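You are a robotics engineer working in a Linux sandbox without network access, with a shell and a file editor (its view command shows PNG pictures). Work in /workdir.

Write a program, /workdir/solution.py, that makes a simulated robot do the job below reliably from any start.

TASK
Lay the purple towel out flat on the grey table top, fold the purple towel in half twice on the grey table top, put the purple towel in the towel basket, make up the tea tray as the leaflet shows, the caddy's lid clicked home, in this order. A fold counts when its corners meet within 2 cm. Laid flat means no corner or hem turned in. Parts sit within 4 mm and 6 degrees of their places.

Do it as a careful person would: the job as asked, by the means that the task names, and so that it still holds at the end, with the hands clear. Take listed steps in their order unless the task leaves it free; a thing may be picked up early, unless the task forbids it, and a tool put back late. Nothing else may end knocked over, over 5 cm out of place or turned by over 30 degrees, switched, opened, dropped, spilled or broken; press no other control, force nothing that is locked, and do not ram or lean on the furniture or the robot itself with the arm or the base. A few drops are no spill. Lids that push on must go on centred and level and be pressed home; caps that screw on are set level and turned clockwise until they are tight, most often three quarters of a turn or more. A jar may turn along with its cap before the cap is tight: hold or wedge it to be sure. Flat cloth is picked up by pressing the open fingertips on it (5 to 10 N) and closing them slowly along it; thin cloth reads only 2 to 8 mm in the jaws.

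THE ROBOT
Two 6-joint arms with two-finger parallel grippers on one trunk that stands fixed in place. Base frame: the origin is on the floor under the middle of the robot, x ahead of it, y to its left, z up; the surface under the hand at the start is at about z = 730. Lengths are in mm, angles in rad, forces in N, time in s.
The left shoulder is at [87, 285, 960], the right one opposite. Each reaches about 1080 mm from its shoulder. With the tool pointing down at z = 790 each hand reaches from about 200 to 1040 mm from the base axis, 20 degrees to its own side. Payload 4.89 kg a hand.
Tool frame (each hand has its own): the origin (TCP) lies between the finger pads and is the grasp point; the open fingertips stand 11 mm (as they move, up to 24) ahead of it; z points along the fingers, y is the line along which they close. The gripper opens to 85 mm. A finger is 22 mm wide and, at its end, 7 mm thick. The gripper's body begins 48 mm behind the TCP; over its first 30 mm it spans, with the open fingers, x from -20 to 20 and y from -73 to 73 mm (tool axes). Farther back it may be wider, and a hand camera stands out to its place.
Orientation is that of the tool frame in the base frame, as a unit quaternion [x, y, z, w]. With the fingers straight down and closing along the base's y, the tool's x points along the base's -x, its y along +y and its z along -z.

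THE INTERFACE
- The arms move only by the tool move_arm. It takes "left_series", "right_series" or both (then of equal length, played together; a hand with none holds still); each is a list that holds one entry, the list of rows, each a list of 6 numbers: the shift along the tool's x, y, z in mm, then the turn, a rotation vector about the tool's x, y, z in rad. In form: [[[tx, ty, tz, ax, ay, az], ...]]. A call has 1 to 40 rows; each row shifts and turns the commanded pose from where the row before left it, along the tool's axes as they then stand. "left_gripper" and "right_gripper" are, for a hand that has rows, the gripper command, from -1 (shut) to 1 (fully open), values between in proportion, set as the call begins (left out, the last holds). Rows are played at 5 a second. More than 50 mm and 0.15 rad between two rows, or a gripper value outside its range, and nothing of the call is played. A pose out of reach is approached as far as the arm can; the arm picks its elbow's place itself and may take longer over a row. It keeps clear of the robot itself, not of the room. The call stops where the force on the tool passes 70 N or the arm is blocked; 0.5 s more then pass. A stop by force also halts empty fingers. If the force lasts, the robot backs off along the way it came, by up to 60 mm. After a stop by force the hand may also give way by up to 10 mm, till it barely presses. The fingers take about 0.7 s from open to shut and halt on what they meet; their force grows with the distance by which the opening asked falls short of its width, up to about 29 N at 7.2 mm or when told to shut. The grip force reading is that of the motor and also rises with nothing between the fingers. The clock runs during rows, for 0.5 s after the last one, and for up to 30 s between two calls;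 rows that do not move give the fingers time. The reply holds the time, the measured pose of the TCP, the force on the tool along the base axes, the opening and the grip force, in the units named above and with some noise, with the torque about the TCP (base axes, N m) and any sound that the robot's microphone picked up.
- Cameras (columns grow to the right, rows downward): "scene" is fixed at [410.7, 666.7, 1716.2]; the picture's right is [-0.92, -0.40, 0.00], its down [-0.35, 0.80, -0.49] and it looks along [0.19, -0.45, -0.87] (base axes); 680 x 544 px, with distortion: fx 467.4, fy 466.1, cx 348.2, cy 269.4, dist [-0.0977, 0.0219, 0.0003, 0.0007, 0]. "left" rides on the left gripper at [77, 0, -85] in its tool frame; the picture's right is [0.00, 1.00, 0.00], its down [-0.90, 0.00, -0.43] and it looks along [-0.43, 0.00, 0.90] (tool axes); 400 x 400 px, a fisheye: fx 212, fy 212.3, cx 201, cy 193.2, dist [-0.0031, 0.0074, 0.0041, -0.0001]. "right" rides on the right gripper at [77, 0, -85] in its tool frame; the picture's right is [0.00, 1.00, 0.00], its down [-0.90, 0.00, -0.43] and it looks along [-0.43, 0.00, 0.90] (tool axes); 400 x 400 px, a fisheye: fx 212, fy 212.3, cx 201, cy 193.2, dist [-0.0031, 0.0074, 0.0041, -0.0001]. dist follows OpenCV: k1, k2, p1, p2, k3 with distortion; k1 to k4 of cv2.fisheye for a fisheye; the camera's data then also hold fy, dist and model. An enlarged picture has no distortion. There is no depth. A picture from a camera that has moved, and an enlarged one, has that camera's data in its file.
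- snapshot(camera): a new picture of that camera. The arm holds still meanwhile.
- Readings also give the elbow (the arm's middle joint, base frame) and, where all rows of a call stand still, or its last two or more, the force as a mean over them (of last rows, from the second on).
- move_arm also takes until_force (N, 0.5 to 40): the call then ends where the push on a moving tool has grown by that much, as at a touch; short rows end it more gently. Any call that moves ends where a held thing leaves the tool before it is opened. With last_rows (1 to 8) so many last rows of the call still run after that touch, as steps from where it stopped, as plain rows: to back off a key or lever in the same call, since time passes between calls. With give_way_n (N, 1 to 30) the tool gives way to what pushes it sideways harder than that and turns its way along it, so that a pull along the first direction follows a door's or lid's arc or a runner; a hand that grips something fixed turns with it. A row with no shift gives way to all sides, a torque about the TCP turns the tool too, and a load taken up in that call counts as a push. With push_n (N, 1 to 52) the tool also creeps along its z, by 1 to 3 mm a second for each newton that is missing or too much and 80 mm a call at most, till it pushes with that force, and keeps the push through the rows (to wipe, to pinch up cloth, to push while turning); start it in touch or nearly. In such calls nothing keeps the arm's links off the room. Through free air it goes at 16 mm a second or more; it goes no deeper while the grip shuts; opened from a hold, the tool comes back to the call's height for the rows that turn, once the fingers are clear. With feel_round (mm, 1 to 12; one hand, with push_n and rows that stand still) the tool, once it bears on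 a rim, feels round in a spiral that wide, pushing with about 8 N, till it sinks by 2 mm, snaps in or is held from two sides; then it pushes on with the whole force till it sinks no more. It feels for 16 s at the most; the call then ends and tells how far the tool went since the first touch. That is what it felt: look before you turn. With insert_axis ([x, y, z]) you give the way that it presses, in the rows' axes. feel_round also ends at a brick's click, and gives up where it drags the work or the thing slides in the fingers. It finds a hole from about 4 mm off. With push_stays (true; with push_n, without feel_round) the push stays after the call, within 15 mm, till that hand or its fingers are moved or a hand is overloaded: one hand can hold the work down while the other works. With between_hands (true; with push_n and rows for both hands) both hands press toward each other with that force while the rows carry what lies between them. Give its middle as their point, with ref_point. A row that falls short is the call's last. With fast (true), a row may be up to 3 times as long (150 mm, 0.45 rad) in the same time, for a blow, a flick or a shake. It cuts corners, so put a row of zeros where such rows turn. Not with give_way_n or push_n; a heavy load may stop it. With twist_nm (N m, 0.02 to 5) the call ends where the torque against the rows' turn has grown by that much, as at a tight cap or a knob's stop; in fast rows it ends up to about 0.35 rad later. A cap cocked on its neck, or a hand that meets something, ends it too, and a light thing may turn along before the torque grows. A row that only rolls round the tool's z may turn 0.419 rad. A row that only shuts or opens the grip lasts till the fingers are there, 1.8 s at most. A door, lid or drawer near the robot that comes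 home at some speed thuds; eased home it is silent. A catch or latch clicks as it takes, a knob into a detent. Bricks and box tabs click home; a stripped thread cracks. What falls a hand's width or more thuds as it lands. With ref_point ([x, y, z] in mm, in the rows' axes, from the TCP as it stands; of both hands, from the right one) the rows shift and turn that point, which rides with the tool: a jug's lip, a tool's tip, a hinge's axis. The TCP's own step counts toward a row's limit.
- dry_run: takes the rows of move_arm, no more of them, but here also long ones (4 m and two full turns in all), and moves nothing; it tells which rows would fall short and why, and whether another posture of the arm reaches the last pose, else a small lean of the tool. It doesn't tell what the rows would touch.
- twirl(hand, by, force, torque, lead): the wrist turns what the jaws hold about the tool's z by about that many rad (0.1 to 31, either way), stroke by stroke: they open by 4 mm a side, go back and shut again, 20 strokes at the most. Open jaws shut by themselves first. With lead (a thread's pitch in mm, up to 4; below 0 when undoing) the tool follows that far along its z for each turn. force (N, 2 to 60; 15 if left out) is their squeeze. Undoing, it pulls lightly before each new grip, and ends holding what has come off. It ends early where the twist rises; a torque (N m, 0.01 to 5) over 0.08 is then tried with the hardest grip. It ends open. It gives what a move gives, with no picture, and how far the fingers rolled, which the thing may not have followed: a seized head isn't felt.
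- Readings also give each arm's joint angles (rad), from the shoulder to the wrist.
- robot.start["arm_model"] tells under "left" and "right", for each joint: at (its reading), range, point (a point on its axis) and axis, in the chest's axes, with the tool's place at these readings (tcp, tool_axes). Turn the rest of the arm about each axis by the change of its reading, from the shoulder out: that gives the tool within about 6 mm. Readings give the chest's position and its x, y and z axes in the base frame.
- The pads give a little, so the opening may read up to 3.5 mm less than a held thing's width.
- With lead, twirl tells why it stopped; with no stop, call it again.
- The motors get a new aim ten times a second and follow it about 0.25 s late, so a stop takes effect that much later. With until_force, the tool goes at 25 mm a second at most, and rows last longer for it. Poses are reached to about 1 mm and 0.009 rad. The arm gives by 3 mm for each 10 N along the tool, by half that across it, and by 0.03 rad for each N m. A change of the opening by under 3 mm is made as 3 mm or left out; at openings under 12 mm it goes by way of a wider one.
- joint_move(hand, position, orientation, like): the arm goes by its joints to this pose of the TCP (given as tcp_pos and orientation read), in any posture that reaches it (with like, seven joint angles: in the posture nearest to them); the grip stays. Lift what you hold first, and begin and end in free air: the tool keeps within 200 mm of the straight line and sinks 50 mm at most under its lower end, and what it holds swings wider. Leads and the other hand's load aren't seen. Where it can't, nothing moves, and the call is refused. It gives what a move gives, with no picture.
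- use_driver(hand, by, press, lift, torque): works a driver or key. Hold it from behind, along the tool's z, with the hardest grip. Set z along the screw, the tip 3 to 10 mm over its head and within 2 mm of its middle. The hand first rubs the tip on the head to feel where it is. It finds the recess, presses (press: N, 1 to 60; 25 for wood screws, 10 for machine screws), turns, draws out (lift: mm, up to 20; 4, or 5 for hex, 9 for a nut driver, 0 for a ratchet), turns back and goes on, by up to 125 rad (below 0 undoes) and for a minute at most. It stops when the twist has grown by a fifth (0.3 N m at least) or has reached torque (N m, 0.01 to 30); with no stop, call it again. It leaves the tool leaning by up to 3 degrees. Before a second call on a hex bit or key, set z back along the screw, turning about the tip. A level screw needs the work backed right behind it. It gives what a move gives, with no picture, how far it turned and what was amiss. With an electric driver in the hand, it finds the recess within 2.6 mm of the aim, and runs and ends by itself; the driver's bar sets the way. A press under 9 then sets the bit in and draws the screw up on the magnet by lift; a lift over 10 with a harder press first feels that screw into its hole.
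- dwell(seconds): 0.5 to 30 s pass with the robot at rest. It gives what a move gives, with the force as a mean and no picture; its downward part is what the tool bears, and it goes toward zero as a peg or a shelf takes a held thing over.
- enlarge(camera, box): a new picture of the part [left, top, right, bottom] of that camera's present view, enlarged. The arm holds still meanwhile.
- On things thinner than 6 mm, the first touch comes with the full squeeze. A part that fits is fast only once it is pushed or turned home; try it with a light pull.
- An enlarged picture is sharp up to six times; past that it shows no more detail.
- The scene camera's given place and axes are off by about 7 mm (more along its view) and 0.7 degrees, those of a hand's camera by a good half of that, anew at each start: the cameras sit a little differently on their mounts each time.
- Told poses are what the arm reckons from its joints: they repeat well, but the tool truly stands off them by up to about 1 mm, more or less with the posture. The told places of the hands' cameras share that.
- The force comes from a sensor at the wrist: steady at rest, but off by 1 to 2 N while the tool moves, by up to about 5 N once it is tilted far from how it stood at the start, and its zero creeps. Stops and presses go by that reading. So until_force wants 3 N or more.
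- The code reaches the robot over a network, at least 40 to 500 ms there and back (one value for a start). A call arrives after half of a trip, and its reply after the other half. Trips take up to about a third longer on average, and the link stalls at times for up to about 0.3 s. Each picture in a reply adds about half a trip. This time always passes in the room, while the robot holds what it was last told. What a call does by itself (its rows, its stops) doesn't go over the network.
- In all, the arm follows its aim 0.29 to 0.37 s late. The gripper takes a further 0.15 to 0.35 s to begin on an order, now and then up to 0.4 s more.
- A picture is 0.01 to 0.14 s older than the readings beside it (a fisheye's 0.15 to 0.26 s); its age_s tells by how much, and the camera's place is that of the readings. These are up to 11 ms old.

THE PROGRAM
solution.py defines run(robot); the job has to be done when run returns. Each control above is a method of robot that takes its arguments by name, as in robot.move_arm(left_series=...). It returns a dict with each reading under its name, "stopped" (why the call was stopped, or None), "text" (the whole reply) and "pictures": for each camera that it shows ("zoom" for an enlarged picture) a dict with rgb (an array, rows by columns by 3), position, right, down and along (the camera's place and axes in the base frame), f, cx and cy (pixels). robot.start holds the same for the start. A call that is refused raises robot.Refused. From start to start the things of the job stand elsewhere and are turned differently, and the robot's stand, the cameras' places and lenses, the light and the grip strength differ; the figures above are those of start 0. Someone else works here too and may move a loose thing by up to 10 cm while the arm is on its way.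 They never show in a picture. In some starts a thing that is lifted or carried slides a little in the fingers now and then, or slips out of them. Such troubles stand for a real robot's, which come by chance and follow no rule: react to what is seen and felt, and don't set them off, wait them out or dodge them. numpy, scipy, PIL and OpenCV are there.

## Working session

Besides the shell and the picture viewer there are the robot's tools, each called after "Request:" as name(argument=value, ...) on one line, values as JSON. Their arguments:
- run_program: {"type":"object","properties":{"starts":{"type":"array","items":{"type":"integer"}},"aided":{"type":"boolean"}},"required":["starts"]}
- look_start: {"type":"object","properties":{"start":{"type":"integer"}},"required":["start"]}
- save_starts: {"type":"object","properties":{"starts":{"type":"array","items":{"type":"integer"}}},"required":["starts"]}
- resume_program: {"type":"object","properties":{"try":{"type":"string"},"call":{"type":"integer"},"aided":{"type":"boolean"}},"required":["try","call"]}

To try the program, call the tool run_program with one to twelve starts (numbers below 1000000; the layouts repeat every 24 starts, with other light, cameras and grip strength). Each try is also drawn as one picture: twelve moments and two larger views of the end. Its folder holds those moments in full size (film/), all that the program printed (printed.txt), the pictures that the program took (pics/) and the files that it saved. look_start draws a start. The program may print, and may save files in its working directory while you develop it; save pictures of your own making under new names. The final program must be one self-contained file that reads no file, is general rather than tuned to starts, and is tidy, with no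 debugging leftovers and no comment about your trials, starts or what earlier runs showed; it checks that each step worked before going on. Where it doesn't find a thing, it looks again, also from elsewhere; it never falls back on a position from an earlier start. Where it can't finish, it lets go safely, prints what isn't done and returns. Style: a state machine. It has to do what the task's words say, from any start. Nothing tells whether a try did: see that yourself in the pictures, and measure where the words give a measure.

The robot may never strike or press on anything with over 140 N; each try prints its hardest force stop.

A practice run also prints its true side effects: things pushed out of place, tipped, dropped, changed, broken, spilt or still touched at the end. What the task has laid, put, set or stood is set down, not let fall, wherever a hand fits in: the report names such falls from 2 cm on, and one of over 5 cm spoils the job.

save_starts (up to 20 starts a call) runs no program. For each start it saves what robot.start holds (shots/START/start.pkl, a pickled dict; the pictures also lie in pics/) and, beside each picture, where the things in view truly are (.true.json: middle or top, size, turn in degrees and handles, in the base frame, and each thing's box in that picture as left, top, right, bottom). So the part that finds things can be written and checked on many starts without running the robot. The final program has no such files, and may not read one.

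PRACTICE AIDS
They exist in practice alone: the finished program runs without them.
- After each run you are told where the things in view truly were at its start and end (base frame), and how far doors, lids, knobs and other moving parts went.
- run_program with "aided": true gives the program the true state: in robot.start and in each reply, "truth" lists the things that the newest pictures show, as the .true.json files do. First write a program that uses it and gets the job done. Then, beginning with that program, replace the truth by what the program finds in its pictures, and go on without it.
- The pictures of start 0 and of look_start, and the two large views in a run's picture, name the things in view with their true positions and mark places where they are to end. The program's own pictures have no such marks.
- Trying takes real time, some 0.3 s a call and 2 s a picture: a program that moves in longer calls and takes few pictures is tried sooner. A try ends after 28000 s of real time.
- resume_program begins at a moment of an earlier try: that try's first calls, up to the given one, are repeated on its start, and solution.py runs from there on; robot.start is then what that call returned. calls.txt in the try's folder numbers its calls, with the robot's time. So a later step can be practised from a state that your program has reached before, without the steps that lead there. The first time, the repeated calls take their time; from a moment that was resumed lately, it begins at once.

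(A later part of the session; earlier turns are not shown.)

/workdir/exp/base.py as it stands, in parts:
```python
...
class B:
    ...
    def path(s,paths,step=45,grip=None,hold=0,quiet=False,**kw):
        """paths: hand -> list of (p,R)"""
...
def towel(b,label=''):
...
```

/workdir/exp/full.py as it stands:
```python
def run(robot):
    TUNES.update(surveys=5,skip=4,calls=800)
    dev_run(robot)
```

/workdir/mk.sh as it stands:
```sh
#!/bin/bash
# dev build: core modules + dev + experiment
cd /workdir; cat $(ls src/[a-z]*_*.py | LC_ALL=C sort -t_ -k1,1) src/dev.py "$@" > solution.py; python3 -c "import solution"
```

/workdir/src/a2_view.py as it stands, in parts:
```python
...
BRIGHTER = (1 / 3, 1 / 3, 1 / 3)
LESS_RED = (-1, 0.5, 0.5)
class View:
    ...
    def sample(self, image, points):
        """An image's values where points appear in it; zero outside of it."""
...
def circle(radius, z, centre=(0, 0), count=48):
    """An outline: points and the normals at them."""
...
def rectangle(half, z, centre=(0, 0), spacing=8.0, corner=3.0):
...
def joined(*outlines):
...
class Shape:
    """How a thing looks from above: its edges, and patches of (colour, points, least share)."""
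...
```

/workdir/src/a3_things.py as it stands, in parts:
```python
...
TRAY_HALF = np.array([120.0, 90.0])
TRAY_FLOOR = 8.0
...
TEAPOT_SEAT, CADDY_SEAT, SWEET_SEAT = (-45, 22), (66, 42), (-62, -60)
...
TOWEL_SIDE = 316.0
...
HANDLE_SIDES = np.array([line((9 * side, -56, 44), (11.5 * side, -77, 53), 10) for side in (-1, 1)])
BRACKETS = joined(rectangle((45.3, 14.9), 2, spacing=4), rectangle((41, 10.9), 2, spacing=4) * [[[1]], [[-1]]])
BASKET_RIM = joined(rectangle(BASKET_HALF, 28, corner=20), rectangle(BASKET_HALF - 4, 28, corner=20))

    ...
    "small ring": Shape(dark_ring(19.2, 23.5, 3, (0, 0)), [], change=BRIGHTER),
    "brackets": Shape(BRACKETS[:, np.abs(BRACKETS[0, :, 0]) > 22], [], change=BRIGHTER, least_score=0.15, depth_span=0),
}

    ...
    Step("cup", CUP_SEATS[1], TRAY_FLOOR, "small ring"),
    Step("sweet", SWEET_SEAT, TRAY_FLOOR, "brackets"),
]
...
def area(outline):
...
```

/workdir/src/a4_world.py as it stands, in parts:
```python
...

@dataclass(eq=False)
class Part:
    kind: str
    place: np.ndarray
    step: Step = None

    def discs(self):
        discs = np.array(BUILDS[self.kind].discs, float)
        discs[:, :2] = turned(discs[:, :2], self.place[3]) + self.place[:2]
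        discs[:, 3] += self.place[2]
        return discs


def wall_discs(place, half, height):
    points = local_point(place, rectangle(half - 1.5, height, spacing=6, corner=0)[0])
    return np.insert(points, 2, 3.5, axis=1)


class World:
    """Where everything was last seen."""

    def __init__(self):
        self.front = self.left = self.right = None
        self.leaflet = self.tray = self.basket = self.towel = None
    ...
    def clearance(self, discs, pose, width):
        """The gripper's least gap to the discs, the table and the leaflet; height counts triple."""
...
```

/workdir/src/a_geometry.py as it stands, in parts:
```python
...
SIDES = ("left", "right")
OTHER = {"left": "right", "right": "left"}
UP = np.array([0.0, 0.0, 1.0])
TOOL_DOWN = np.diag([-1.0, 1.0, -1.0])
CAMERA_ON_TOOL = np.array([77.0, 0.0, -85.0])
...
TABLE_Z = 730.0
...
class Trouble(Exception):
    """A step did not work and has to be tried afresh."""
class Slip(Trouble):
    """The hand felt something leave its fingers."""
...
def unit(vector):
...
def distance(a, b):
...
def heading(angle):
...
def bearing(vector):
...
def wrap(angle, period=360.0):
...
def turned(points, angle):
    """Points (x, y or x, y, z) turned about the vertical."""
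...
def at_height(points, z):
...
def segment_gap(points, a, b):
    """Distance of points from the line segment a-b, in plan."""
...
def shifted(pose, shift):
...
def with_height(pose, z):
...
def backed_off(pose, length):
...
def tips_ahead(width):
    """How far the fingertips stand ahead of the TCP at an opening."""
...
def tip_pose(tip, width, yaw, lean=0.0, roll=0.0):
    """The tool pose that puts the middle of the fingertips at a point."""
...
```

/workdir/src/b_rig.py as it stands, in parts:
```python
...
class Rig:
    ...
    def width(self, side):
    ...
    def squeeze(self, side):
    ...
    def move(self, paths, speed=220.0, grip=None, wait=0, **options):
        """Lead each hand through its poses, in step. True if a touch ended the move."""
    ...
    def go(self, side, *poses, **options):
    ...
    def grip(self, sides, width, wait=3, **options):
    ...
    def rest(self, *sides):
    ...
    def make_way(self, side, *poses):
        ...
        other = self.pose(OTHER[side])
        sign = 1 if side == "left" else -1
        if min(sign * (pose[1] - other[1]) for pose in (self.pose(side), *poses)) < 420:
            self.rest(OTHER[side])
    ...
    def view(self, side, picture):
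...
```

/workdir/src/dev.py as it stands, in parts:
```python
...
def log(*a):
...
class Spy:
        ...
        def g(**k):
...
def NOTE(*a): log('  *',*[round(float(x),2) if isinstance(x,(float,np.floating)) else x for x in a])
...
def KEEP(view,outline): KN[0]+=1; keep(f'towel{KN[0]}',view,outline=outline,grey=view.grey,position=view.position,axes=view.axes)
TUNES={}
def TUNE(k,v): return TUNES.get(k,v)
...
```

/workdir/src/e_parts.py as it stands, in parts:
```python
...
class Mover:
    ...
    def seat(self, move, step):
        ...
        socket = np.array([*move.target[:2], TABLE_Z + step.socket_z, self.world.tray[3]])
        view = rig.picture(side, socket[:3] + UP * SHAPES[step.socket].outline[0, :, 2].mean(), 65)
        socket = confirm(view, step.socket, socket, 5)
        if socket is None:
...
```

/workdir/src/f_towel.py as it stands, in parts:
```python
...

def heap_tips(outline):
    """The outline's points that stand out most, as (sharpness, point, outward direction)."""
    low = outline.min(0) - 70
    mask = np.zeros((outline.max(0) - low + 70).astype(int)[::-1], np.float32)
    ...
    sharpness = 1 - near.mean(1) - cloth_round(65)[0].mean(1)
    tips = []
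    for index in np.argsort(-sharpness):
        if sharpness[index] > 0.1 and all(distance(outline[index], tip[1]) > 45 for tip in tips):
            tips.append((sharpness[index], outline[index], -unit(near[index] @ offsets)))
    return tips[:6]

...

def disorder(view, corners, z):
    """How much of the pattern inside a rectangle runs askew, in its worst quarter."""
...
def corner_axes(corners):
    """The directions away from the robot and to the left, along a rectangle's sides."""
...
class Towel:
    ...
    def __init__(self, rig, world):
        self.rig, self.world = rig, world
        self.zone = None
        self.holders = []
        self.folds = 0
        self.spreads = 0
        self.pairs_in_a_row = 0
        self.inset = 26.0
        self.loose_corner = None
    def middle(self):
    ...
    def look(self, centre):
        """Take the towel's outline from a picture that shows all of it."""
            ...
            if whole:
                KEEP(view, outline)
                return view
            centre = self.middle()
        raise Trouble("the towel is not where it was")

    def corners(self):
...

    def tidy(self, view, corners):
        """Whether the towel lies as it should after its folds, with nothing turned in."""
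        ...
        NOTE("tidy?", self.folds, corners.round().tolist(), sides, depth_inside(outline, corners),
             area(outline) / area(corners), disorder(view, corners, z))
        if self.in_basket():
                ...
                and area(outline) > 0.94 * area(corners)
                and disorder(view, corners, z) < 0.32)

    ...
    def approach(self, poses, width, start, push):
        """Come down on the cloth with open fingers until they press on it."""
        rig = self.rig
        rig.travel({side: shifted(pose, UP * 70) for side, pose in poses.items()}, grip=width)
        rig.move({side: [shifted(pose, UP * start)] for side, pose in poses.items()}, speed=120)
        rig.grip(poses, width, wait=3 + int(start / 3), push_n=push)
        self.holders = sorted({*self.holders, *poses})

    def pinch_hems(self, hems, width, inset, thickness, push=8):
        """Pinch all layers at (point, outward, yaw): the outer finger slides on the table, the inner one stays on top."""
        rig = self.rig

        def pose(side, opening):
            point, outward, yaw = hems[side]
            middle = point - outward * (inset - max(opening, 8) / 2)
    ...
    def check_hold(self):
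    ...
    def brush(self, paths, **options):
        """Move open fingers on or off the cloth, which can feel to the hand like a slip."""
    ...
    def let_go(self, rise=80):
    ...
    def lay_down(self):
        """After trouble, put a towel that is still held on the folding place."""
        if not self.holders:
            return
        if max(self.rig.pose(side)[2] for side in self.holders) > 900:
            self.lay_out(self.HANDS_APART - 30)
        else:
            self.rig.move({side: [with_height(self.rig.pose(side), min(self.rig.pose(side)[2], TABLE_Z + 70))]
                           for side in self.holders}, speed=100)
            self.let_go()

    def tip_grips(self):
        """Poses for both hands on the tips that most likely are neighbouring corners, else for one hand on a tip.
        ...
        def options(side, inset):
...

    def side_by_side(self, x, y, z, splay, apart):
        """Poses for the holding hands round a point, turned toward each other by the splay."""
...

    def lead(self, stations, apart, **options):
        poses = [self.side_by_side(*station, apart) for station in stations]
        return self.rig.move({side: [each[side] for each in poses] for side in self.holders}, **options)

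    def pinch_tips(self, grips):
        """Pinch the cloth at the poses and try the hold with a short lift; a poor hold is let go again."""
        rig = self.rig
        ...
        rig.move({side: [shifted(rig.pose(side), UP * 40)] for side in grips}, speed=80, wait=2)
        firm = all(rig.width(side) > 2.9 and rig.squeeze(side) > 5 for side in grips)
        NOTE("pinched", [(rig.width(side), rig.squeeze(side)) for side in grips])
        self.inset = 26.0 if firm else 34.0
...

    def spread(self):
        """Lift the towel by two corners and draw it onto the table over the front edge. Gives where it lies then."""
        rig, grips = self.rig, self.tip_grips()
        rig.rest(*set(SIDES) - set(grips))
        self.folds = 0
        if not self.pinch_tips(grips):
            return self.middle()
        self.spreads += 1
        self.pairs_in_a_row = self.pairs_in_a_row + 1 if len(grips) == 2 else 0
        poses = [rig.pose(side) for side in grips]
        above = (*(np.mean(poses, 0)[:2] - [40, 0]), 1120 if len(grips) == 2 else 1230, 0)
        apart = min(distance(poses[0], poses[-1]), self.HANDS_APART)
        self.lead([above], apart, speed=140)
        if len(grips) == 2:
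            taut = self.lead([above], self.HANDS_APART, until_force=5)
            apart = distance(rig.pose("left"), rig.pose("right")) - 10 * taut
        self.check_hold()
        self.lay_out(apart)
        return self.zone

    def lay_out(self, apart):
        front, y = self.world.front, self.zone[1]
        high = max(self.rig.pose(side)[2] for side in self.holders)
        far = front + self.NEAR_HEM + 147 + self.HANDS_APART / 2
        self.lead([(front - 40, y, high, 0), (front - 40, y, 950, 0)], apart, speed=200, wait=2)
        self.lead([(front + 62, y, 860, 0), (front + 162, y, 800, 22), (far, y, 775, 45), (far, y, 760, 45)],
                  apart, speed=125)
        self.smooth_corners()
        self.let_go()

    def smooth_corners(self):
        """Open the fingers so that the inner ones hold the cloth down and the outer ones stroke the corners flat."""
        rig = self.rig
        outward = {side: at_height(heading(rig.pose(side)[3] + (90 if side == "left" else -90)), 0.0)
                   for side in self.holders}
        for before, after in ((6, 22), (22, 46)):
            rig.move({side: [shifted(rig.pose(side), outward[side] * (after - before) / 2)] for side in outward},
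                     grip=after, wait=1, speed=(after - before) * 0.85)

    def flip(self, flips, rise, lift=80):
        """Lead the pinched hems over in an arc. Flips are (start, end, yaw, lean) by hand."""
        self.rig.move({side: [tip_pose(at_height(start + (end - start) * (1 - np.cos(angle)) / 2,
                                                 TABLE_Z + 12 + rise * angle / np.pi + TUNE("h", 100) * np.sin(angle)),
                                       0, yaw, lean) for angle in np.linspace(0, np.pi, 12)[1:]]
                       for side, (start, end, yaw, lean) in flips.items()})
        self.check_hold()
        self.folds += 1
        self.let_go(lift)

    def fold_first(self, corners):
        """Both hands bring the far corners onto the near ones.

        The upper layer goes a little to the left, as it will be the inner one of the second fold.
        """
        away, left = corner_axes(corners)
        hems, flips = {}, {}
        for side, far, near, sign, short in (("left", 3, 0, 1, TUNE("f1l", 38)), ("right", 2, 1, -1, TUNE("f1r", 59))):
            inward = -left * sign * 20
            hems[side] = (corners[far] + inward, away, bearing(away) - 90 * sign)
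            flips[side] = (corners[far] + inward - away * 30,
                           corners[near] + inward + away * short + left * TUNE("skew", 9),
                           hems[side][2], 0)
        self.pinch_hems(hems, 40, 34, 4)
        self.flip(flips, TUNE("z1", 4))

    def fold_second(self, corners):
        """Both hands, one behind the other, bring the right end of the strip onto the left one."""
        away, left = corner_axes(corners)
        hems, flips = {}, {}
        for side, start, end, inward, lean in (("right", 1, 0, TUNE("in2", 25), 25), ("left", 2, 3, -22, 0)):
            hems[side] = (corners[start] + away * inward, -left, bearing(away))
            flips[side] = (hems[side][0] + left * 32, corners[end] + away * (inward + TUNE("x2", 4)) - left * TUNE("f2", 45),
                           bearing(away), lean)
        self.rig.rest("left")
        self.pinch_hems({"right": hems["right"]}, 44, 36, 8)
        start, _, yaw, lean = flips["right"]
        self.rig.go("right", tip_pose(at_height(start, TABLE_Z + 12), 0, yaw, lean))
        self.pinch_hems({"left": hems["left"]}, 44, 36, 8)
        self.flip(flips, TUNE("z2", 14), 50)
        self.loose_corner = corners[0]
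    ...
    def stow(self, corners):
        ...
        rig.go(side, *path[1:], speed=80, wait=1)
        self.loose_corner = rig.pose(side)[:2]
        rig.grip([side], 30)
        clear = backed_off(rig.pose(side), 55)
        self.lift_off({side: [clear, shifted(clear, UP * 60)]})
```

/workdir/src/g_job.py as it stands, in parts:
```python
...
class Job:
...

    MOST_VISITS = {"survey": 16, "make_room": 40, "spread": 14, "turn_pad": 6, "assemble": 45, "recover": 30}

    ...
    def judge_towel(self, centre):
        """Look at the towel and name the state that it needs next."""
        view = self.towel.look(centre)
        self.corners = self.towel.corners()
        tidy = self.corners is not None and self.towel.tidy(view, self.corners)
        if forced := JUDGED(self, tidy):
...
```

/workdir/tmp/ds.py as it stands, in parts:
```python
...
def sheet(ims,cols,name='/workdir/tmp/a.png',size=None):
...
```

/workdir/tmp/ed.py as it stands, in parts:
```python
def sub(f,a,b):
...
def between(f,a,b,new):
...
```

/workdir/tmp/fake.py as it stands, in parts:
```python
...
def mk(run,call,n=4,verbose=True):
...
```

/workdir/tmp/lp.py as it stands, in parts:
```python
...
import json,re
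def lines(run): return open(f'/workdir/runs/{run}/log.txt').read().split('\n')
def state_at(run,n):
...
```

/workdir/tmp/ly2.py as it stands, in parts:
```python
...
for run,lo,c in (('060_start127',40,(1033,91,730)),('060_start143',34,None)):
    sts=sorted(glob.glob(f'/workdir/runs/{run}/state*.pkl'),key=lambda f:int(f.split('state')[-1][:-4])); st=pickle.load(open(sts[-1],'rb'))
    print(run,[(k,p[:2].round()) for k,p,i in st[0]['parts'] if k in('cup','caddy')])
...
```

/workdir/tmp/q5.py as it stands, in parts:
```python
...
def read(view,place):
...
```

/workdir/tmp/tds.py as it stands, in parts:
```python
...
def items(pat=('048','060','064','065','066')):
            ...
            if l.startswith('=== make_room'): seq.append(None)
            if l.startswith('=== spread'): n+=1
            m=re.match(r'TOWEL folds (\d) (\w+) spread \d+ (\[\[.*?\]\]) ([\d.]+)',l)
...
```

```bash
cd /workdir/tmp; python3 - <<'E'
from ed import *
sub('f_towel.py','''def heap_tips(outline):
    """The outline's points that stand out most, as (sharpness, point, outward direction)."""
''','''@dataclass
class Tip:
    """A point that stands out of the towel's outline, and how much of a hem runs up to it from both sides."""

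    point: np.ndarray
    outward: np.ndarray
    sharpness: float
    hemmed: float


def hem_marks(view, outline):
    """For each point of the outline, whether the white line that follows the towel's hems lies just inside."""
    tangents = np.roll(outline, -5, 0) - np.roll(outline, 5, 0)
    inward = turned(tangents, 90) * np.sign(cv2.contourArea(outline.astype(np.float32), True))
    inward /= np.linalg.norm(inward, axis=1, keepdims=True) + 1e-9
    points = outline[:, None] + inward[:, None] * np.arange(1, 19)[:, None]
    light = cv2.blur(view.sample(view.tones[..., 1], at_height(points, TABLE_Z + 5)), (1, 3))
    return (light[:, 4:-5] - np.maximum(light[:, :-9], light[:, 9:])).max(1) > 0.08


def heap_tips(view, outline):
    """The outline's points that stand out most."""
''')
sub('f_towel.py','''    tips = []
    for index in np.argsort(-sharpness):
        if sharpness[index] > 0.1 and all(distance(outline[index], tip[1]) > 45 for tip in tips):
            tips.append((sharpness[index], outline[index], -unit(near[index] @ offsets)))
''','''    marks, tips = hem_marks(view, outline), []
    for index in np.argsort(-sharpness):
        if sharpness[index] > 0.1 and all(distance(outline[index], tip.point) > 45 for tip in tips):
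            hemmed = min(marks.take(index + way * np.arange(10, 40), mode="wrap").mean() for way in (1, -1))
            tips.append(Tip(outline[index], -unit(near[index] @ offsets), sharpness[index], hemmed))
''')
E
cd ..; ./mk.sh exp/full.py; cd tmp; cat > hm.py <<'E'
from tds import *
rows=[]; ims=[]
for it in items():
    if it['folds']: continue
    v,o,k=it['v'],it['o'],it['k']; tips=heap_tips(v,o)
    for t in tips: rows.append((it['n']==0,np.linalg.norm(k[:,:2]-t.point,axis=1).min(),t.sharpness,t.hemmed))
    if not it['ok'] and it['f'].split('runs/')[1][:3] in sys.argv[1:] and it['n']:
        c=(o.min(0)+o.max(0))/2; size=250; half=215; a=np.linspace(half,-half,size)
        im=np.clip(v.sample(v.rgb,at_height(np.stack(np.meshgrid(a,a,indexing='ij'),-1)+c,735.))*170/np.exp(v.grey[1]),0,255).astype(np.uint8)
        px=lambda p:tuple(int(x) for x in ((half-(p[:2]-c))*size/2/half)[::-1])
        for p,m in zip(o,hem_marks(v,o)):
            if m: cv2.circle(im,px(p),0,(0,255,0))
        for p in k: cv2.circle(im,px(p),3,(255,0,0))
        for t in tips: cv2.putText(im,'%d'%min(9,t.hemmed*10),px(t.point),0,0.45,(255,255,0))
        cv2.putText(im,it['name'],(2,12),0,0.4,(0,0,0)); ims.append(im)
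R=np.array(rows)
for first in (1,0):
    for true in (1,0):
        S=R[(R[:,0]==first)&((R[:,1]<18)==true)]; print('first',first,'true',true,len(S),np.histogram(S[:,3],np.linspace(0,1,11))[0])
sheet(ims[:36],6)
E
python3 hm.py 066
```

```text
first 1 true 1 87 [28  5  8  0  2  3  1  0  8 32]
first 1 true 0 159 [65 12 23  7 15 21  7  1  0  8]
first 0 true 1 359 [ 27   8  14   3  17  10   7  10  11 252]
first 0 true 0 262 [115  29  34   9  25  21  10   4   5  10]
```

View /workdir/tmp/a.png

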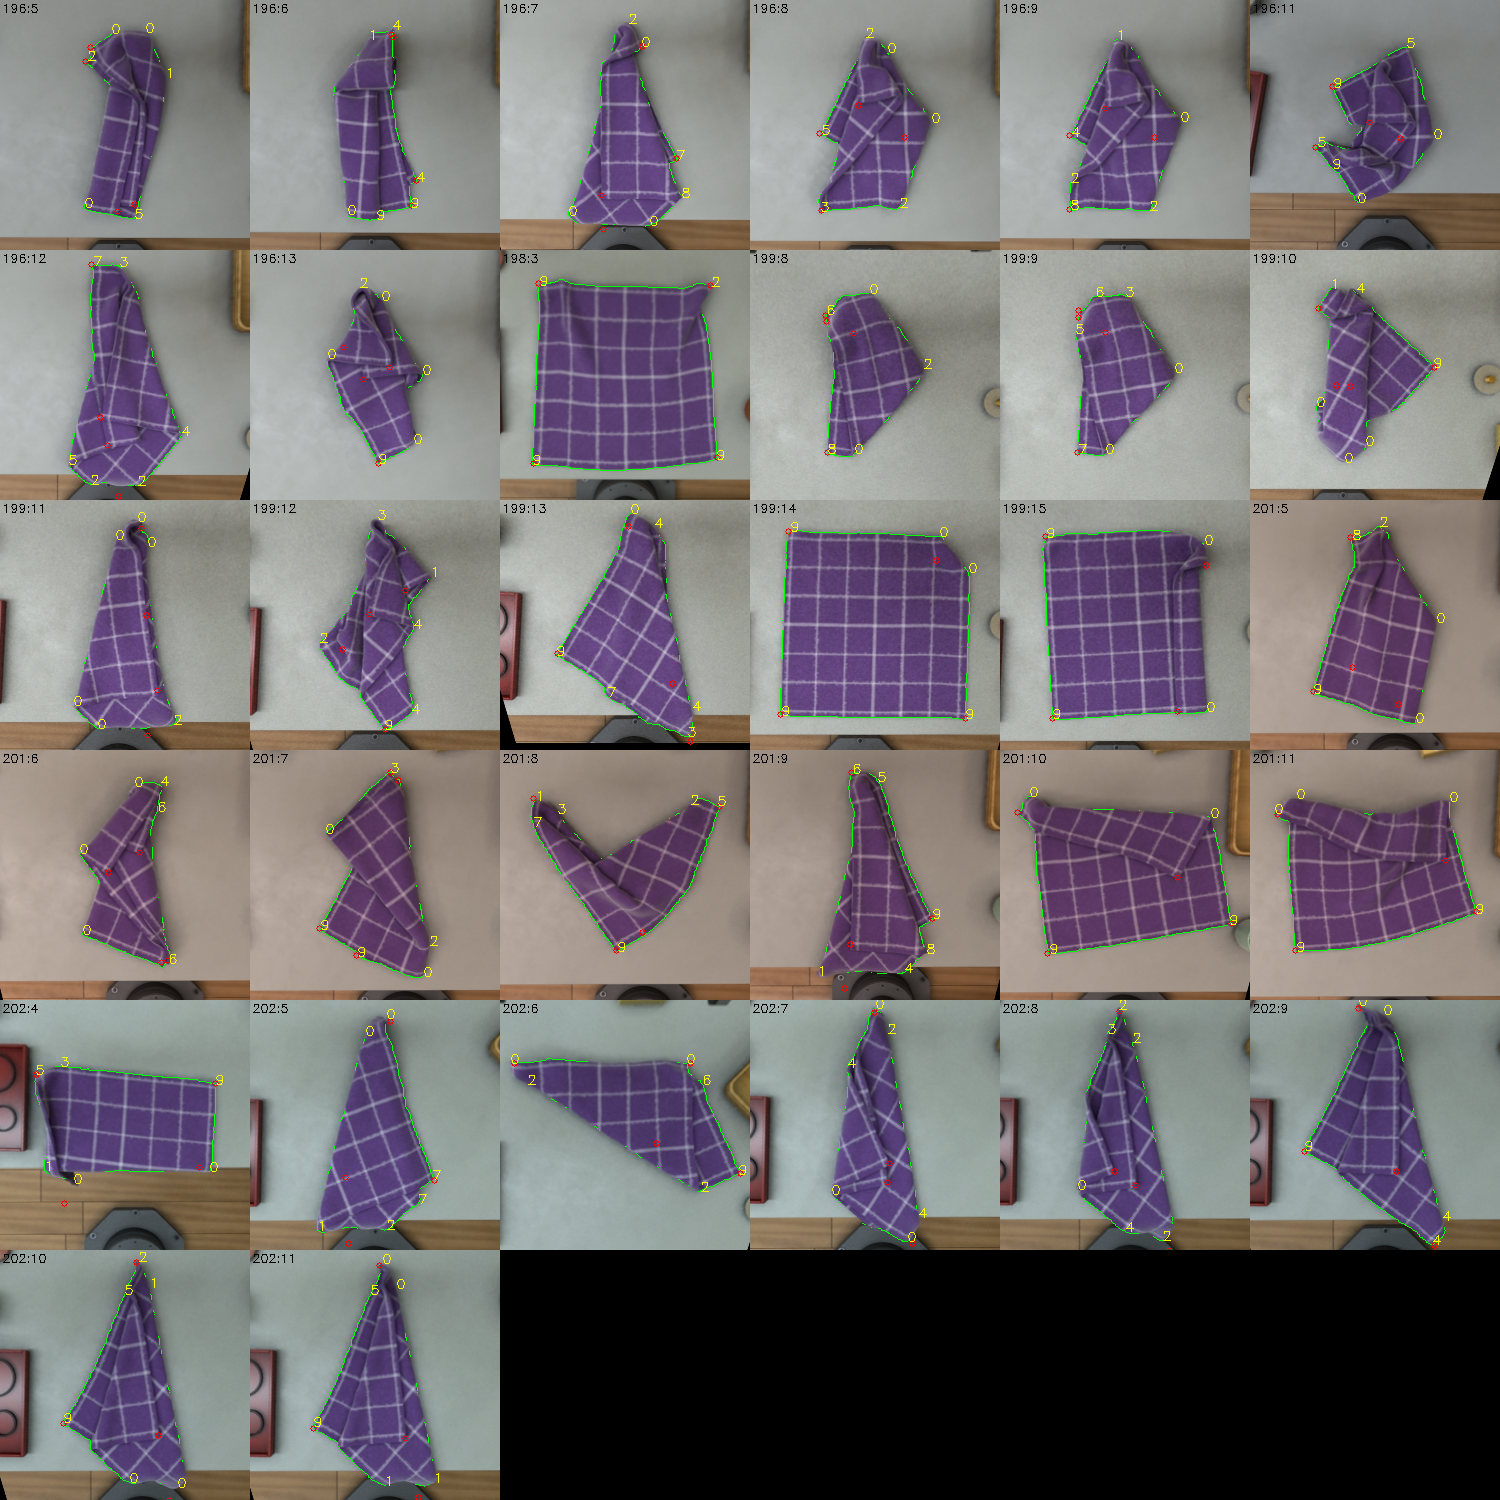

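```bash
cd /workdir; cp -r src bak/src_2110; cd tmp; python3 - <<'E'
from ed import *
F='f_towel.py'
sub(F,'''    sharpness: float
    hemmed: float

''','''    sharpness: float
    hemmed: float

    def is_corner(self):
        return self.hemmed > 0.65 and self.sharpness > 0.3

''')
between(F,'    def tip_grips(self):','    def side_by_side(','''    def options(self, tips, side, inset):
        """The tips that a hand can pinch, each with its pose and its merit, which wanes with every use."""
        world = self.world
        discs = world.discs(without="towel")
        for tip in tips:
            pose = tip_pose(at_height(tip.point - tip.outward * inset, TABLE_Z + 6), 46,
                            wrap(bearing(tip.outward) - 90 * SIGN[side]))
            if (self.rig.arms[side].reaches(pose) and abs(pose[3]) < 160 and tip.point[0] > world.front
                    and world.clearance(discs, pose, 46) > 3):
                uses = sum(hand == side and distance(pose, used) < 25 for hand, used in self.pinches)
                yield tip, pose, tip.sharpness + 0.3 * tip.hemmed * bool(self.spreads) - 0.2 * uses

    def pair_grips(self, tips):
        """Poses for both hands on the tips that most likely are neighbouring corners, if there are such."""
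        pairs, bases = [], [self.rig.arms[side].base for side in SIDES]
        for (a, left, left_merit), (b, right, right_merit) in product(*(self.options(tips, side, self.inset)
                                                                        for side in SIDES)):
            across = unit(left[:2] - right[:2])
            # Unless the bulk lies on the robot's side of the pair, laying it out turns the held hem over.
            overturns = (self.world.towel.mean(0) - right[:2]) @ turned(across, 90) < -25
            if self.spreads:
                likely = (not overturns and across[1] > -0.35
                          and min(segment_gap(right, bases[0], left), segment_gap(left, bases[1], right)) > 150
                          and all(tip.is_corner() or tip.sharpness > 0.4 for tip in (a, b))
                          and (TOWEL_SIDE, 262, 0)[a.is_corner() + b.is_corner()] < distance(a.point, b.point) < TOWEL_SIDE + 8)
            else:
                likely = left[1] - right[1] > 130 and distance(left, right) < TOWEL_SIDE - 15
            merit = left_merit + right_merit + distance(left, right) / 1500 + 0.4 * (across[1] - overturns)
            if likely and merit > 0.6:
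                pairs.append((merit, {"left": left, "right": right}))
        return max(pairs, key=lambda pair: pair[0], default=(0, None))[1]

    def single_grip(self, tips):
        """A pose for one hand on the likeliest corner. Laid out by that, the towel shows the next corner."""
        # Farther in from the tip, the fingers take only the uppermost of several layers.
        inset = 48 if self.folds else self.inset
        best = self.loose_corner if self.folds == 2 else (0, self.middle()[1])
        singles = [(merit + 0.4 * tip.is_corner() - distance(tip.point, best) / 1500 - abs(pose[3]) / 2000, {side: pose})
                   for side in SIDES for tip, pose, merit in self.options(tips, side, inset)]
        if not singles:
            raise Trouble("no corner of the towel can be reached")
        return max(singles, key=lambda single: single[0])[1]

''')
between(F,'    def side_by_side(','    def pinch_tips(','''    def lead(self, stations, apart, **options):
        """Lead the holding hands side by side through stations (x, y, z, how far they turn toward each other)."""
        return self.rig.move({side: [np.array([x, y + SIGN[side] * apart / 2, z, -SIGN[side] * splay, 0, 0])
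                                     for x, y, z, splay in stations] for side in self.holders}, **options)

''')
sub(F,'''        firm = all(rig.width(side) > 2.9 and rig.squeeze(side) > 5 for side in grips)
''','''        firm = all(rig.width(side) > (2.5 if rig.squeeze(side) > 20 else 3.6) and rig.squeeze(side) > 5 for side in grips)
''')
between(F,'    def spread(self):','    def smooth_corners(','''    def spread(self):
        """Lift the towel by its corners and draw it onto the table over the front edge. Gives where it lies then."""
        rig, tips = self.rig, heap_tips(self.view, self.world.towel)
        grips = self.pair_grips(tips) or self.single_grip(tips)
        NOTE("grips", {side: pose[:4] for side, pose in grips.items()})
        self.pinches += grips.items()
        rig.rest(*set(SIDES) - set(grips))
        self.folds = 0
        if not self.pinch_tips(grips):
            return self.middle()
        self.spreads += 1
        poses = [rig.pose(side) for side in grips]
        above = (*(np.mean(poses, 0)[:2] - [40, 0]), 1120 if len(grips) == 2 else 1230, 0)
        apart = min(distance(poses[0], poses[-1]), self.HANDS_APART)
        self.lead([above], apart, speed=140)
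        if len(grips) == 2:
            taut = self.lead([above], self.HANDS_APART, until_force=5)
            apart = distance(rig.pose("left"), rig.pose("right")) - 10 * taut
        self.check_hold()
        self.lay_out(apart)
        return self.zone

    def lay_out(self, apart):
        front, y = self.world.front, self.zone[1]
        high = max(self.rig.pose(side)[2] for side in self.holders)
        if len(self.holders) == 2:
            far, splays = (front + self.NEAR_HEM + 147 + self.HANDS_APART / 2, y), (0, 22, 45)
        else:
            # A single corner ends where both hands reach it, turned otherwise each time.
            far, splays = (front + 280, np.clip(0, y - 80, y + 80)), [(90, 45, 135, 0)[self.spreads % 4]] * 3
            NOTE("twist", splays[0])
        self.lead([(front - 40, y, high, splays[0]), (front - 40, y, 950, splays[0])], apart, speed=200, wait=2)
        self.lead([(front + 62, y, 860, splays[0]), (front + 162, (y + far[1]) / 2, 800, splays[1]),
                   (*far, 775, splays[2]), (*far, 760, splays[2])], apart, speed=125)
        self.smooth_corners()
        self.let_go()

''')
sub(F,'''heading(rig.pose(side)[3] + (90 if side == "left" else -90)), 0.0)
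                   for side in self.holders}''','''heading(rig.pose(side)[3] + 90 * SIGN[side]), 0.0) for side in self.holders}''')
sub(F,'''        if not self.holders:
            return
        if max(self.rig.pose(side)[2] for side in self.holders) > 900:
            self.lay_out(self.HANDS_APART - 30)
        else:
            self.rig.move({side: [with_height(self.rig.pose(side), min(self.rig.pose(side)[2], TABLE_Z + 70))]
                           for side in self.holders}, speed=100)
            self.let_go()
''','''        rig = self.rig
        self.holders = [side for side in self.holders if rig.width(side) > 1.5]
        if not self.holders:
            return
        if max(rig.pose(side)[2] for side in self.holders) > 900:
            rig.rest(*set(SIDES) - set(self.holders))
            self.lay_out((self.HANDS_APART - 30) * (len(self.holders) - 1))
        else:
            rig.move({side: [with_height(rig.pose(side), min(rig.pose(side)[2], TABLE_Z + 70))]
                      for side in self.holders}, speed=100)
            self.let_go()
''')
sub(F,'''        self.pairs_in_a_row = 0
''','''        self.pinches = []
''')
sub(F,'''        self.zone = None
''','''        self.zone = self.view = None
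''')
sub(F,'''                KEEP(view, outline)
                return view
''','''                KEEP(view, outline)
                self.view = view
                return
''')
sub(F,'def tidy(self, view, corners):','def tidy(self, corners):')
sub(F,'area(outline) / area(corners), disorder(view, corners, z))','area(outline) / area(corners), disorder(self.view, corners, z))')
sub(F,'and disorder(view, corners, z) < 0.32','and disorder(self.view, corners, z) < 0.32')
sub('g_job.py','view = self.towel.look(centre)','self.towel.look(centre)')
sub('g_job.py','self.towel.tidy(view, self.corners)','self.towel.tidy(self.corners)')
sub('a_geometry.py','''OTHER = {"left": "right", "right": "left"}
''','''OTHER = {"left": "right", "right": "left"}
SIGN = {"left": 1, "right": -1}
''')
sub('b_rig.py','''        sign = 1 if side == "left" else -1
        if min(sign * (pose[1]''','''        if min(SIGN[side] * (pose[1]''')
between(F,'    def flip(self','    def fold_second(','''    def flip(self, flips, rise, lift=80):
        """Lead the pinched hems over in an arc; if one slips, back again. Flips are (start, end, yaw, lean) by hand."""
        rig = self.rig
        arcs = {side: [tip_pose(at_height(start + (end - start) * (1 - np.cos(angle)) / 2,
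                                          TABLE_Z + 12 + rise * angle / np.pi + 100 * np.sin(angle)), 0, yaw, lean)
                       for angle in np.linspace(0, np.pi, 12)]
                for side, (start, end, yaw, lean) in flips.items()}
        try:
            FLIP_SLIP(self, arcs)
            rig.move({side: arc[1:] for side, arc in arcs.items()})
            self.check_hold()
        except Slip:
            reached = np.argmin([distance(pose, rig.pose("left")) for pose in arcs["left"]])
            rig.move({side: arc[reached::-1] for side, arc in arcs.items()})
            self.let_go(lift)
            raise
        self.folds += 1
        if TUNE("iron", 0):
            rig.grip(flips, 22)
            self.brush({side: [shifted(rig.pose(side), at_height(unit(end - start) * TUNE("iron", 0), 0.0))]
                        for side, (start, end, _, _) in flips.items()}, speed=40)
        self.let_go(lift)

    def fold_first(self, corners):
        """Both hands bring the far corners onto the near ones.

        The upper layer goes a little to the left, as it will be the inner one of the second fold.
        """
        away, left = corner_axes(corners)
        tips = outermost(self.world.towel, corners) @ left
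        aside = min(tips[1] - tips[2] + TUNE("fr", 14), tips[0] - tips[3] + TUNE("fl", 7))
        NOTE("aside", aside, tips - tips[0])
        hems, flips = {}, {}
        for side, far, near, short in (("left", 3, 0, TUNE("f1l", 38)), ("right", 2, 1, TUNE("f1r", 55))):
            hem = corners[far] - left * SIGN[side] * 20
            hems[side] = (hem, away, bearing(away) - 90 * SIGN[side])
            flips[side] = (hem - away * 30, hem + away * ((corners[near] - hem) @ away + short) + left * aside,
                           hems[side][2], 0)
        self.pinch_hems(hems, 40, 34, 4)
        self.flip(flips, TUNE("z1", 4))

''')
sub(F,'''def disorder(view''','''def outermost(outline, corners):
    """The very tips of an outline at its corners."""
    reaches = outline @ np.array([unit(corner - corners.mean(0)) for corner in corners]).T
    return np.array([outline[reach > reach.max() - 1.5].mean(0) for reach in reaches.T])


def disorder(view''')
sub(F,'TUNE("x2", 4)','TUNE("x2", 6)')
sub(F,'TUNE("f2", 45)','TUNE("f2", 46)')
sub(F,'''        self.loose_corner = rig.pose(side)[:2]
        rig.grip([side], 30)
''','''        if TUNE("end_roll", 25) != 25:
            last = tip_pose(backed_off(path[-1], -tips_ahead(12))[:3], 12, path[-1][3], 0, TUNE("end_roll", 25))
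            NOTE("end roll", rig.arms[side].reaches(last))
            if rig.arms[side].reaches(last):
                rig.go(side, last, speed=80, wait=1)
        self.loose_corner = rig.pose(side)[:2]
        rig.grip([side], 30)
''')
# the sweet's socket
T='a3_things.py'
sub(T,'''BRACKETS = joined(rectangle((45.3, 14.9), 2, spacing=4), rectangle((41, 10.9), 2, spacing=4) * [[[1]], [[-1]]])
''','''RIM_FROM_SWEET = rectangle(TRAY_HALF, 20 - TRAY_FLOOR, -np.array(SWEET_SEAT), spacing=3)
''')
sub(T,'''    "brackets": Shape(BRACKETS[:, np.abs(BRACKETS[0, :, 0]) > 22], [], change=BRIGHTER, least_score=0.15, depth_span=0),
''','''    "tray corner": Shape(RIM_FROM_SWEET[:, np.linalg.norm(RIM_FROM_SWEET[0], axis=1) < 80], [],
                         change=LESS_RED, depth_span=0),
''')
sub(T,'TRAY_FLOOR, "brackets")','TRAY_FLOOR, "tray corner")')
sub('e_parts.py','''SHAPES[step.socket].outline[0, :, 2].mean(), 65)''','''SHAPES[step.socket].outline[0, :, 2].mean(),
                           100 if step.kind == "sweet" else 65)''')
sub('g_job.py','"spread": 14','"spread": 30')
E
cat >> ../src/dev.py <<'E'
def FLIP_SLIP(towel,arcs):
    if TUNE('slip_fold',0)==towel.folds+1:
        TUNES['slip_fold']=0; rig=towel.rig; log('FORCED SLIP')
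        rig.move({s:a[1:TUNE('slip_at',6)] for s,a in arcs.items()}); s=TUNE('slip_side','right'); rig.grip([s],25); rig.grip([s],0); raise Slip('forced')
E
cat > pg.py <<'E'
from tds import *
from fake import *
ims=[]; good=0; n=0
for it in items(('060','064','065','066')):
    if it['folds'] or it['ok']: continue
    run=it['f'].split('/')[3]; st=sorted(int(re.findall(r'\d+',f)[-1]) for f in glob.glob(f'/workdir/runs/{run}/state*.pkl'))
    calls=[int(l.split()[3]) for l in open(f'/workdir/runs/{run}/log.txt') if l.startswith('=== spread')]
    if not calls: continue
    f,job=mk(run,calls[0],4,False); T=job.towel; T.view=it['v']; job.world.towel=o=it['o']; T.spreads=it['n']; k=it['k']; v=it['v']
    tips=heap_tips(v,o); g=T.pair_grips(tips) or T.single_grip(tips)
    d=[round(np.linalg.norm(k[:,:2]-p[:2],axis=1).min()) for p in g.values()]
    if not it['n']:
        old=[l for l in open(f'/workdir/runs/{run}/log.txt').read().split('=== spread')[1].split('\n') if ' w46' in l][:2]
        print(it['name'],d,[p[:2].round().tolist() for p in g.values()],[l.split('[')[1].split(',')[:2] for l in old]); continue
    if run[:3] not in sys.argv[1:]: continue
    c=(o.min(0)+o.max(0))/2; size=250; half=215; a=np.linspace(half,-half,size)
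    im=np.clip(v.sample(v.rgb,at_height(np.stack(np.meshgrid(a,a,indexing='ij'),-1)+c,735.))*170/np.exp(v.grey[1]),0,255).astype(np.uint8)
    px=lambda p:tuple(int(x) for x in ((half-(p[:2]-c))*size/2/half)[::-1])
    for p in k: cv2.circle(im,px(p),3,(255,0,0))
    for s,p in g.items(): cv2.putText(im,s[0].upper(),(px(p)[0]-5,px(p)[1]+5),0,0.55,(255,255,0),2)
    cv2.putText(im,it['name'],(2,12),0,0.4,(0,0,0)); ims.append(im)
sheet(ims[:36],6)
E
cd ..; ./mk.sh exp/full.py; cd tmp; python3 pg.py 066
```

```text
120:2 [28, 23] [[737.0, 211.0], [630.0, 12.0]] [['736.3', ' 210.7'], ['630.6', ' 12.3']]
121:5 [28, 28] [[787.0, 6.0], [673.0, -178.0]] [['672.9', ' -179.1'], ['673.2', ' -178.9']]
122:2 [26, 25] [[751.0, 63.0], [651.0, -136.0]] [['750.8', ' 62.0'], ['649.6', ' -133.4']]
123:4 [28, 27] [[836.0, 157.0], [724.0, -30.0]] [['834.3', ' 156.4'], ['725.2', ' -29.5']]Traceback (most recent call last):
  File "/workdir/tmp/pg.py", line 10, in <module>
    tips=heap_tips(v,o); g=T.pair_grips(tips) or T.single_grip(tips)
                           ~~~~~~~~~~~~^^^^^^
  File "/workdir/solution.py", line 1843, in pair_grips
    and (TOWEL_SIDE, 262, 0)[a.is_corner() + b.is_corner()] < distance(a.point, b.point) < TOWEL_SIDE + 8)
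        ~~~~~~~~~~~~~~~~~~~~^^^^^^^^^^^^^^^^^^^^^^^^^^^^^^^
TypeError: tuple indices must be integers or slices, not numpy.bool
```

View /workdir/tmp/a.png

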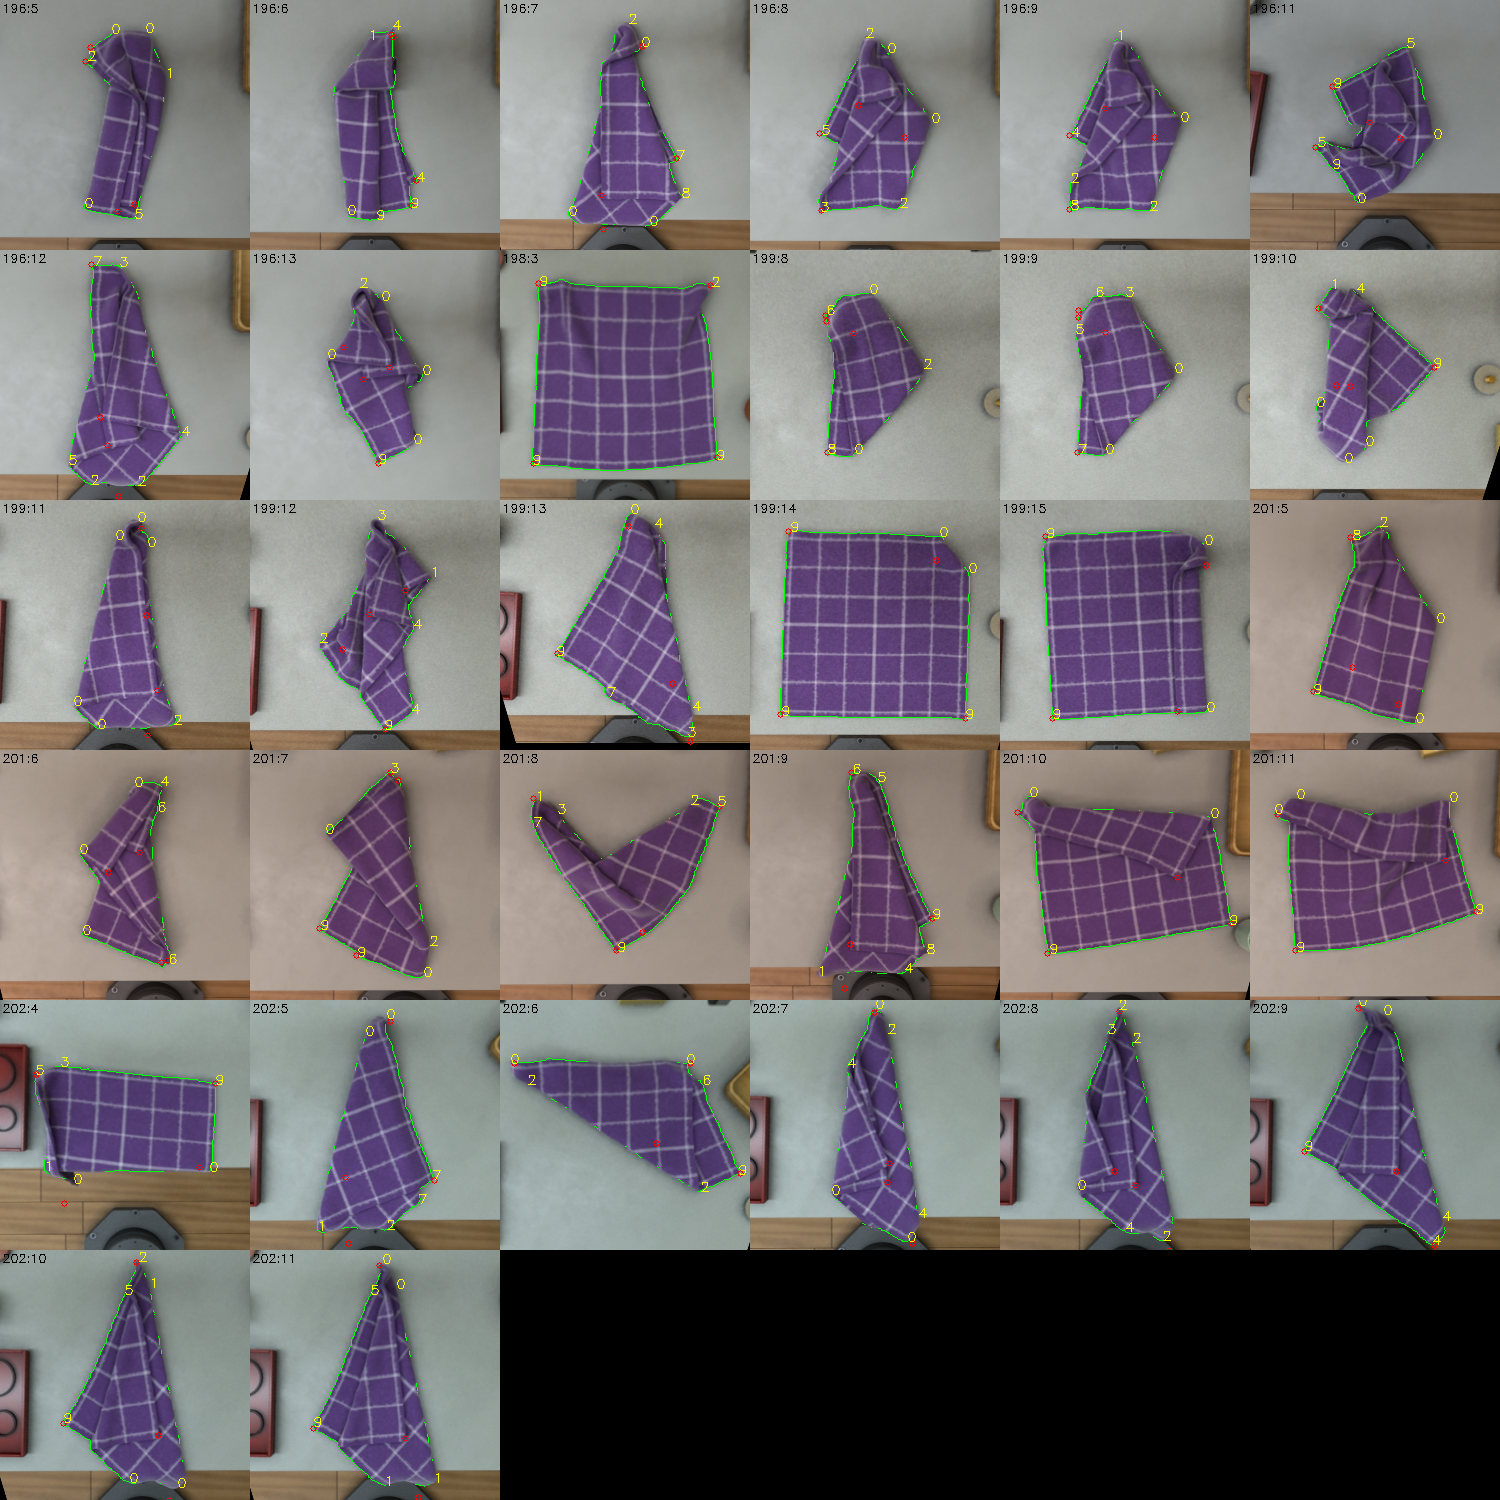

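```bash
cd /workdir/tmp; python3 - <<'E'
from ed import *
F='f_towel.py'
sub(F,'return self.hemmed > 0.65 and self.sharpness > 0.3','return bool(self.hemmed > 0.65 and self.sharpness > 0.3)')
sub(F,'grips = self.pair_grips(tips) or self.single_grip(tips)','grips = not self.folds and self.pair_grips(tips) or self.single_grip(tips)')
E
cd ..; ./mk.sh exp/full.py; cd tmp; python3 pg.py 066
```

```text
120:2 [28, 23] [[737.0, 211.0], [630.0, 12.0]] [['736.3', ' 210.7'], ['630.6', ' 12.3']]
121:5 [28, 28] [[787.0, 6.0], [673.0, -178.0]] [['672.9', ' -179.1'], ['673.2', ' -178.9']]
122:2 [26, 25] [[751.0, 63.0], [651.0, -136.0]] [['750.8', ' 62.0'], ['649.6', ' -133.4']]
123:4 [28, 27] [[836.0, 157.0], [724.0, -30.0]] [['834.3', ' 156.4'], ['725.2', ' -29.5']]
124:2 [27, 25] [[826.0, 122.0], [720.0, -75.0]] [['826.5', ' 122.3'], ['719.1', ' -75.4']]
125:2 [27, 27] [[786.0, 209.0], [674.0, 20.0]] [['786.8', ' 208.7'], ['673.3', ' 20.1']]
127:3 [27, 27] [[832.0, 64.0], [708.0, -111.0]] [['707.2', ' -109.4'], ['707.3', ' -109.2']]
128:2 [27, 26] [[836.0, 108.0], [724.0, -82.0]] [['838.3', ' 109.3'], ['723.8', ' -82.0']]
136:3 [27, 28] [[838.0, 157.0], [726.0, -30.0]] [['838.0', ' 158.1'], ['723.8', ' -30.5']]
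141:2 [31, 25] [[781.0, 97.0], [653.0, -70.0]] [['779.7', ' 97.5'], ['654.7', ' -69.4']]
142:2 [28, 27] [[851.0, 231.0], [717.0, 68.0]] [['849.8', ' 230.5'], ['717.7', ' 67.8']]
148:2 [26, 25] [[826.0, 123.0], [719.0, -75.0]] [['719.8', ' -74.5'], ['719.8', ' -74.2']]
151:3 [27, 28] [[831.0, 64.0], [708.0, -110.0]] [['830.7', ' 64.3'], ['710.4', ' -111.6']]
152:2 [27, 25] [[837.0, 108.0], [724.0, -83.0]] [['724.4', ' -82.3'], ['723.8', ' -82.7']]
153:2 [28, 27] [[786.0, 207.0], [674.0, 20.0]] [['786.3', ' 208.0'], ['676.9', ' 17.3']]
172:3 [26, 24] [[826.0, 123.0], [720.0, -76.0]] [['826.4', ' 124.1'], ['719.2', ' -74.8']]
175:2 [28, 25] [[832.0, 62.0], [708.0, -112.0]] [['706.5', ' -111.9'], ['706.3', ' -112.0']]
176:2 [29, 26] [[837.0, 106.0], [724.0, -82.0]] [['836.1', ' 105.8'], ['724.2', ' -82.0']]
177:2 [29, 27] [[785.0, 206.0], [673.0, 20.0]] [['786.2', ' 206.3'], ['672.2', ' 20.1']]
178:2 [28, 26] [[788.0, 190.0], [696.0, -11.0]] [['788.5', ' 189.4'], ['697.1', ' -9.4']]
179:2 [28, 27] [[793.0, 170.0], [657.0, 14.0]] [['793.5', ' 170.7'], ['656.8', ' 14.1']]
194:2 [27, 24] [[750.0, 63.0], [650.0, -135.0]] [['749.0', ' 62.8'], ['650.4', ' -136.4']]
195:4 [29, 27] [[836.0, 156.0], [724.0, -30.0]] [['836.3', ' 156.9'], ['723.2', ' -31.5']]
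196:2 [25, 26] [[827.0, 124.0], [720.0, -73.0]] [['827.8', ' 123.5'], ['721.0', ' -71.9']]
198:2 [27, 27] [[770.0, 27.0], [639.0, -141.0]] [['770.0', ' 26.6'], ['639.0', ' -141.0']]
199:4 [26, 27] [[831.0, 65.0], [709.0, -111.0]] [['832.5', ' 65.6'], ['708.7', ' -111.6']]
201:2 [29, 27] [[784.0, 207.0], [672.0, 20.0]] [['784.3', ' 206.1'], ['673.3', ' 20.6']]
202:2 [26, 29] [[788.0, 192.0], [697.0, -8.0]] [['788.8', ' 191.7'], ['697.8', ' -8.4']]
204:2 [28, 25] [[701.0, 130.0], [640.0, -86.0]] [['700.6', ' 129.8'], ['638.2', ' -84.1']]
```

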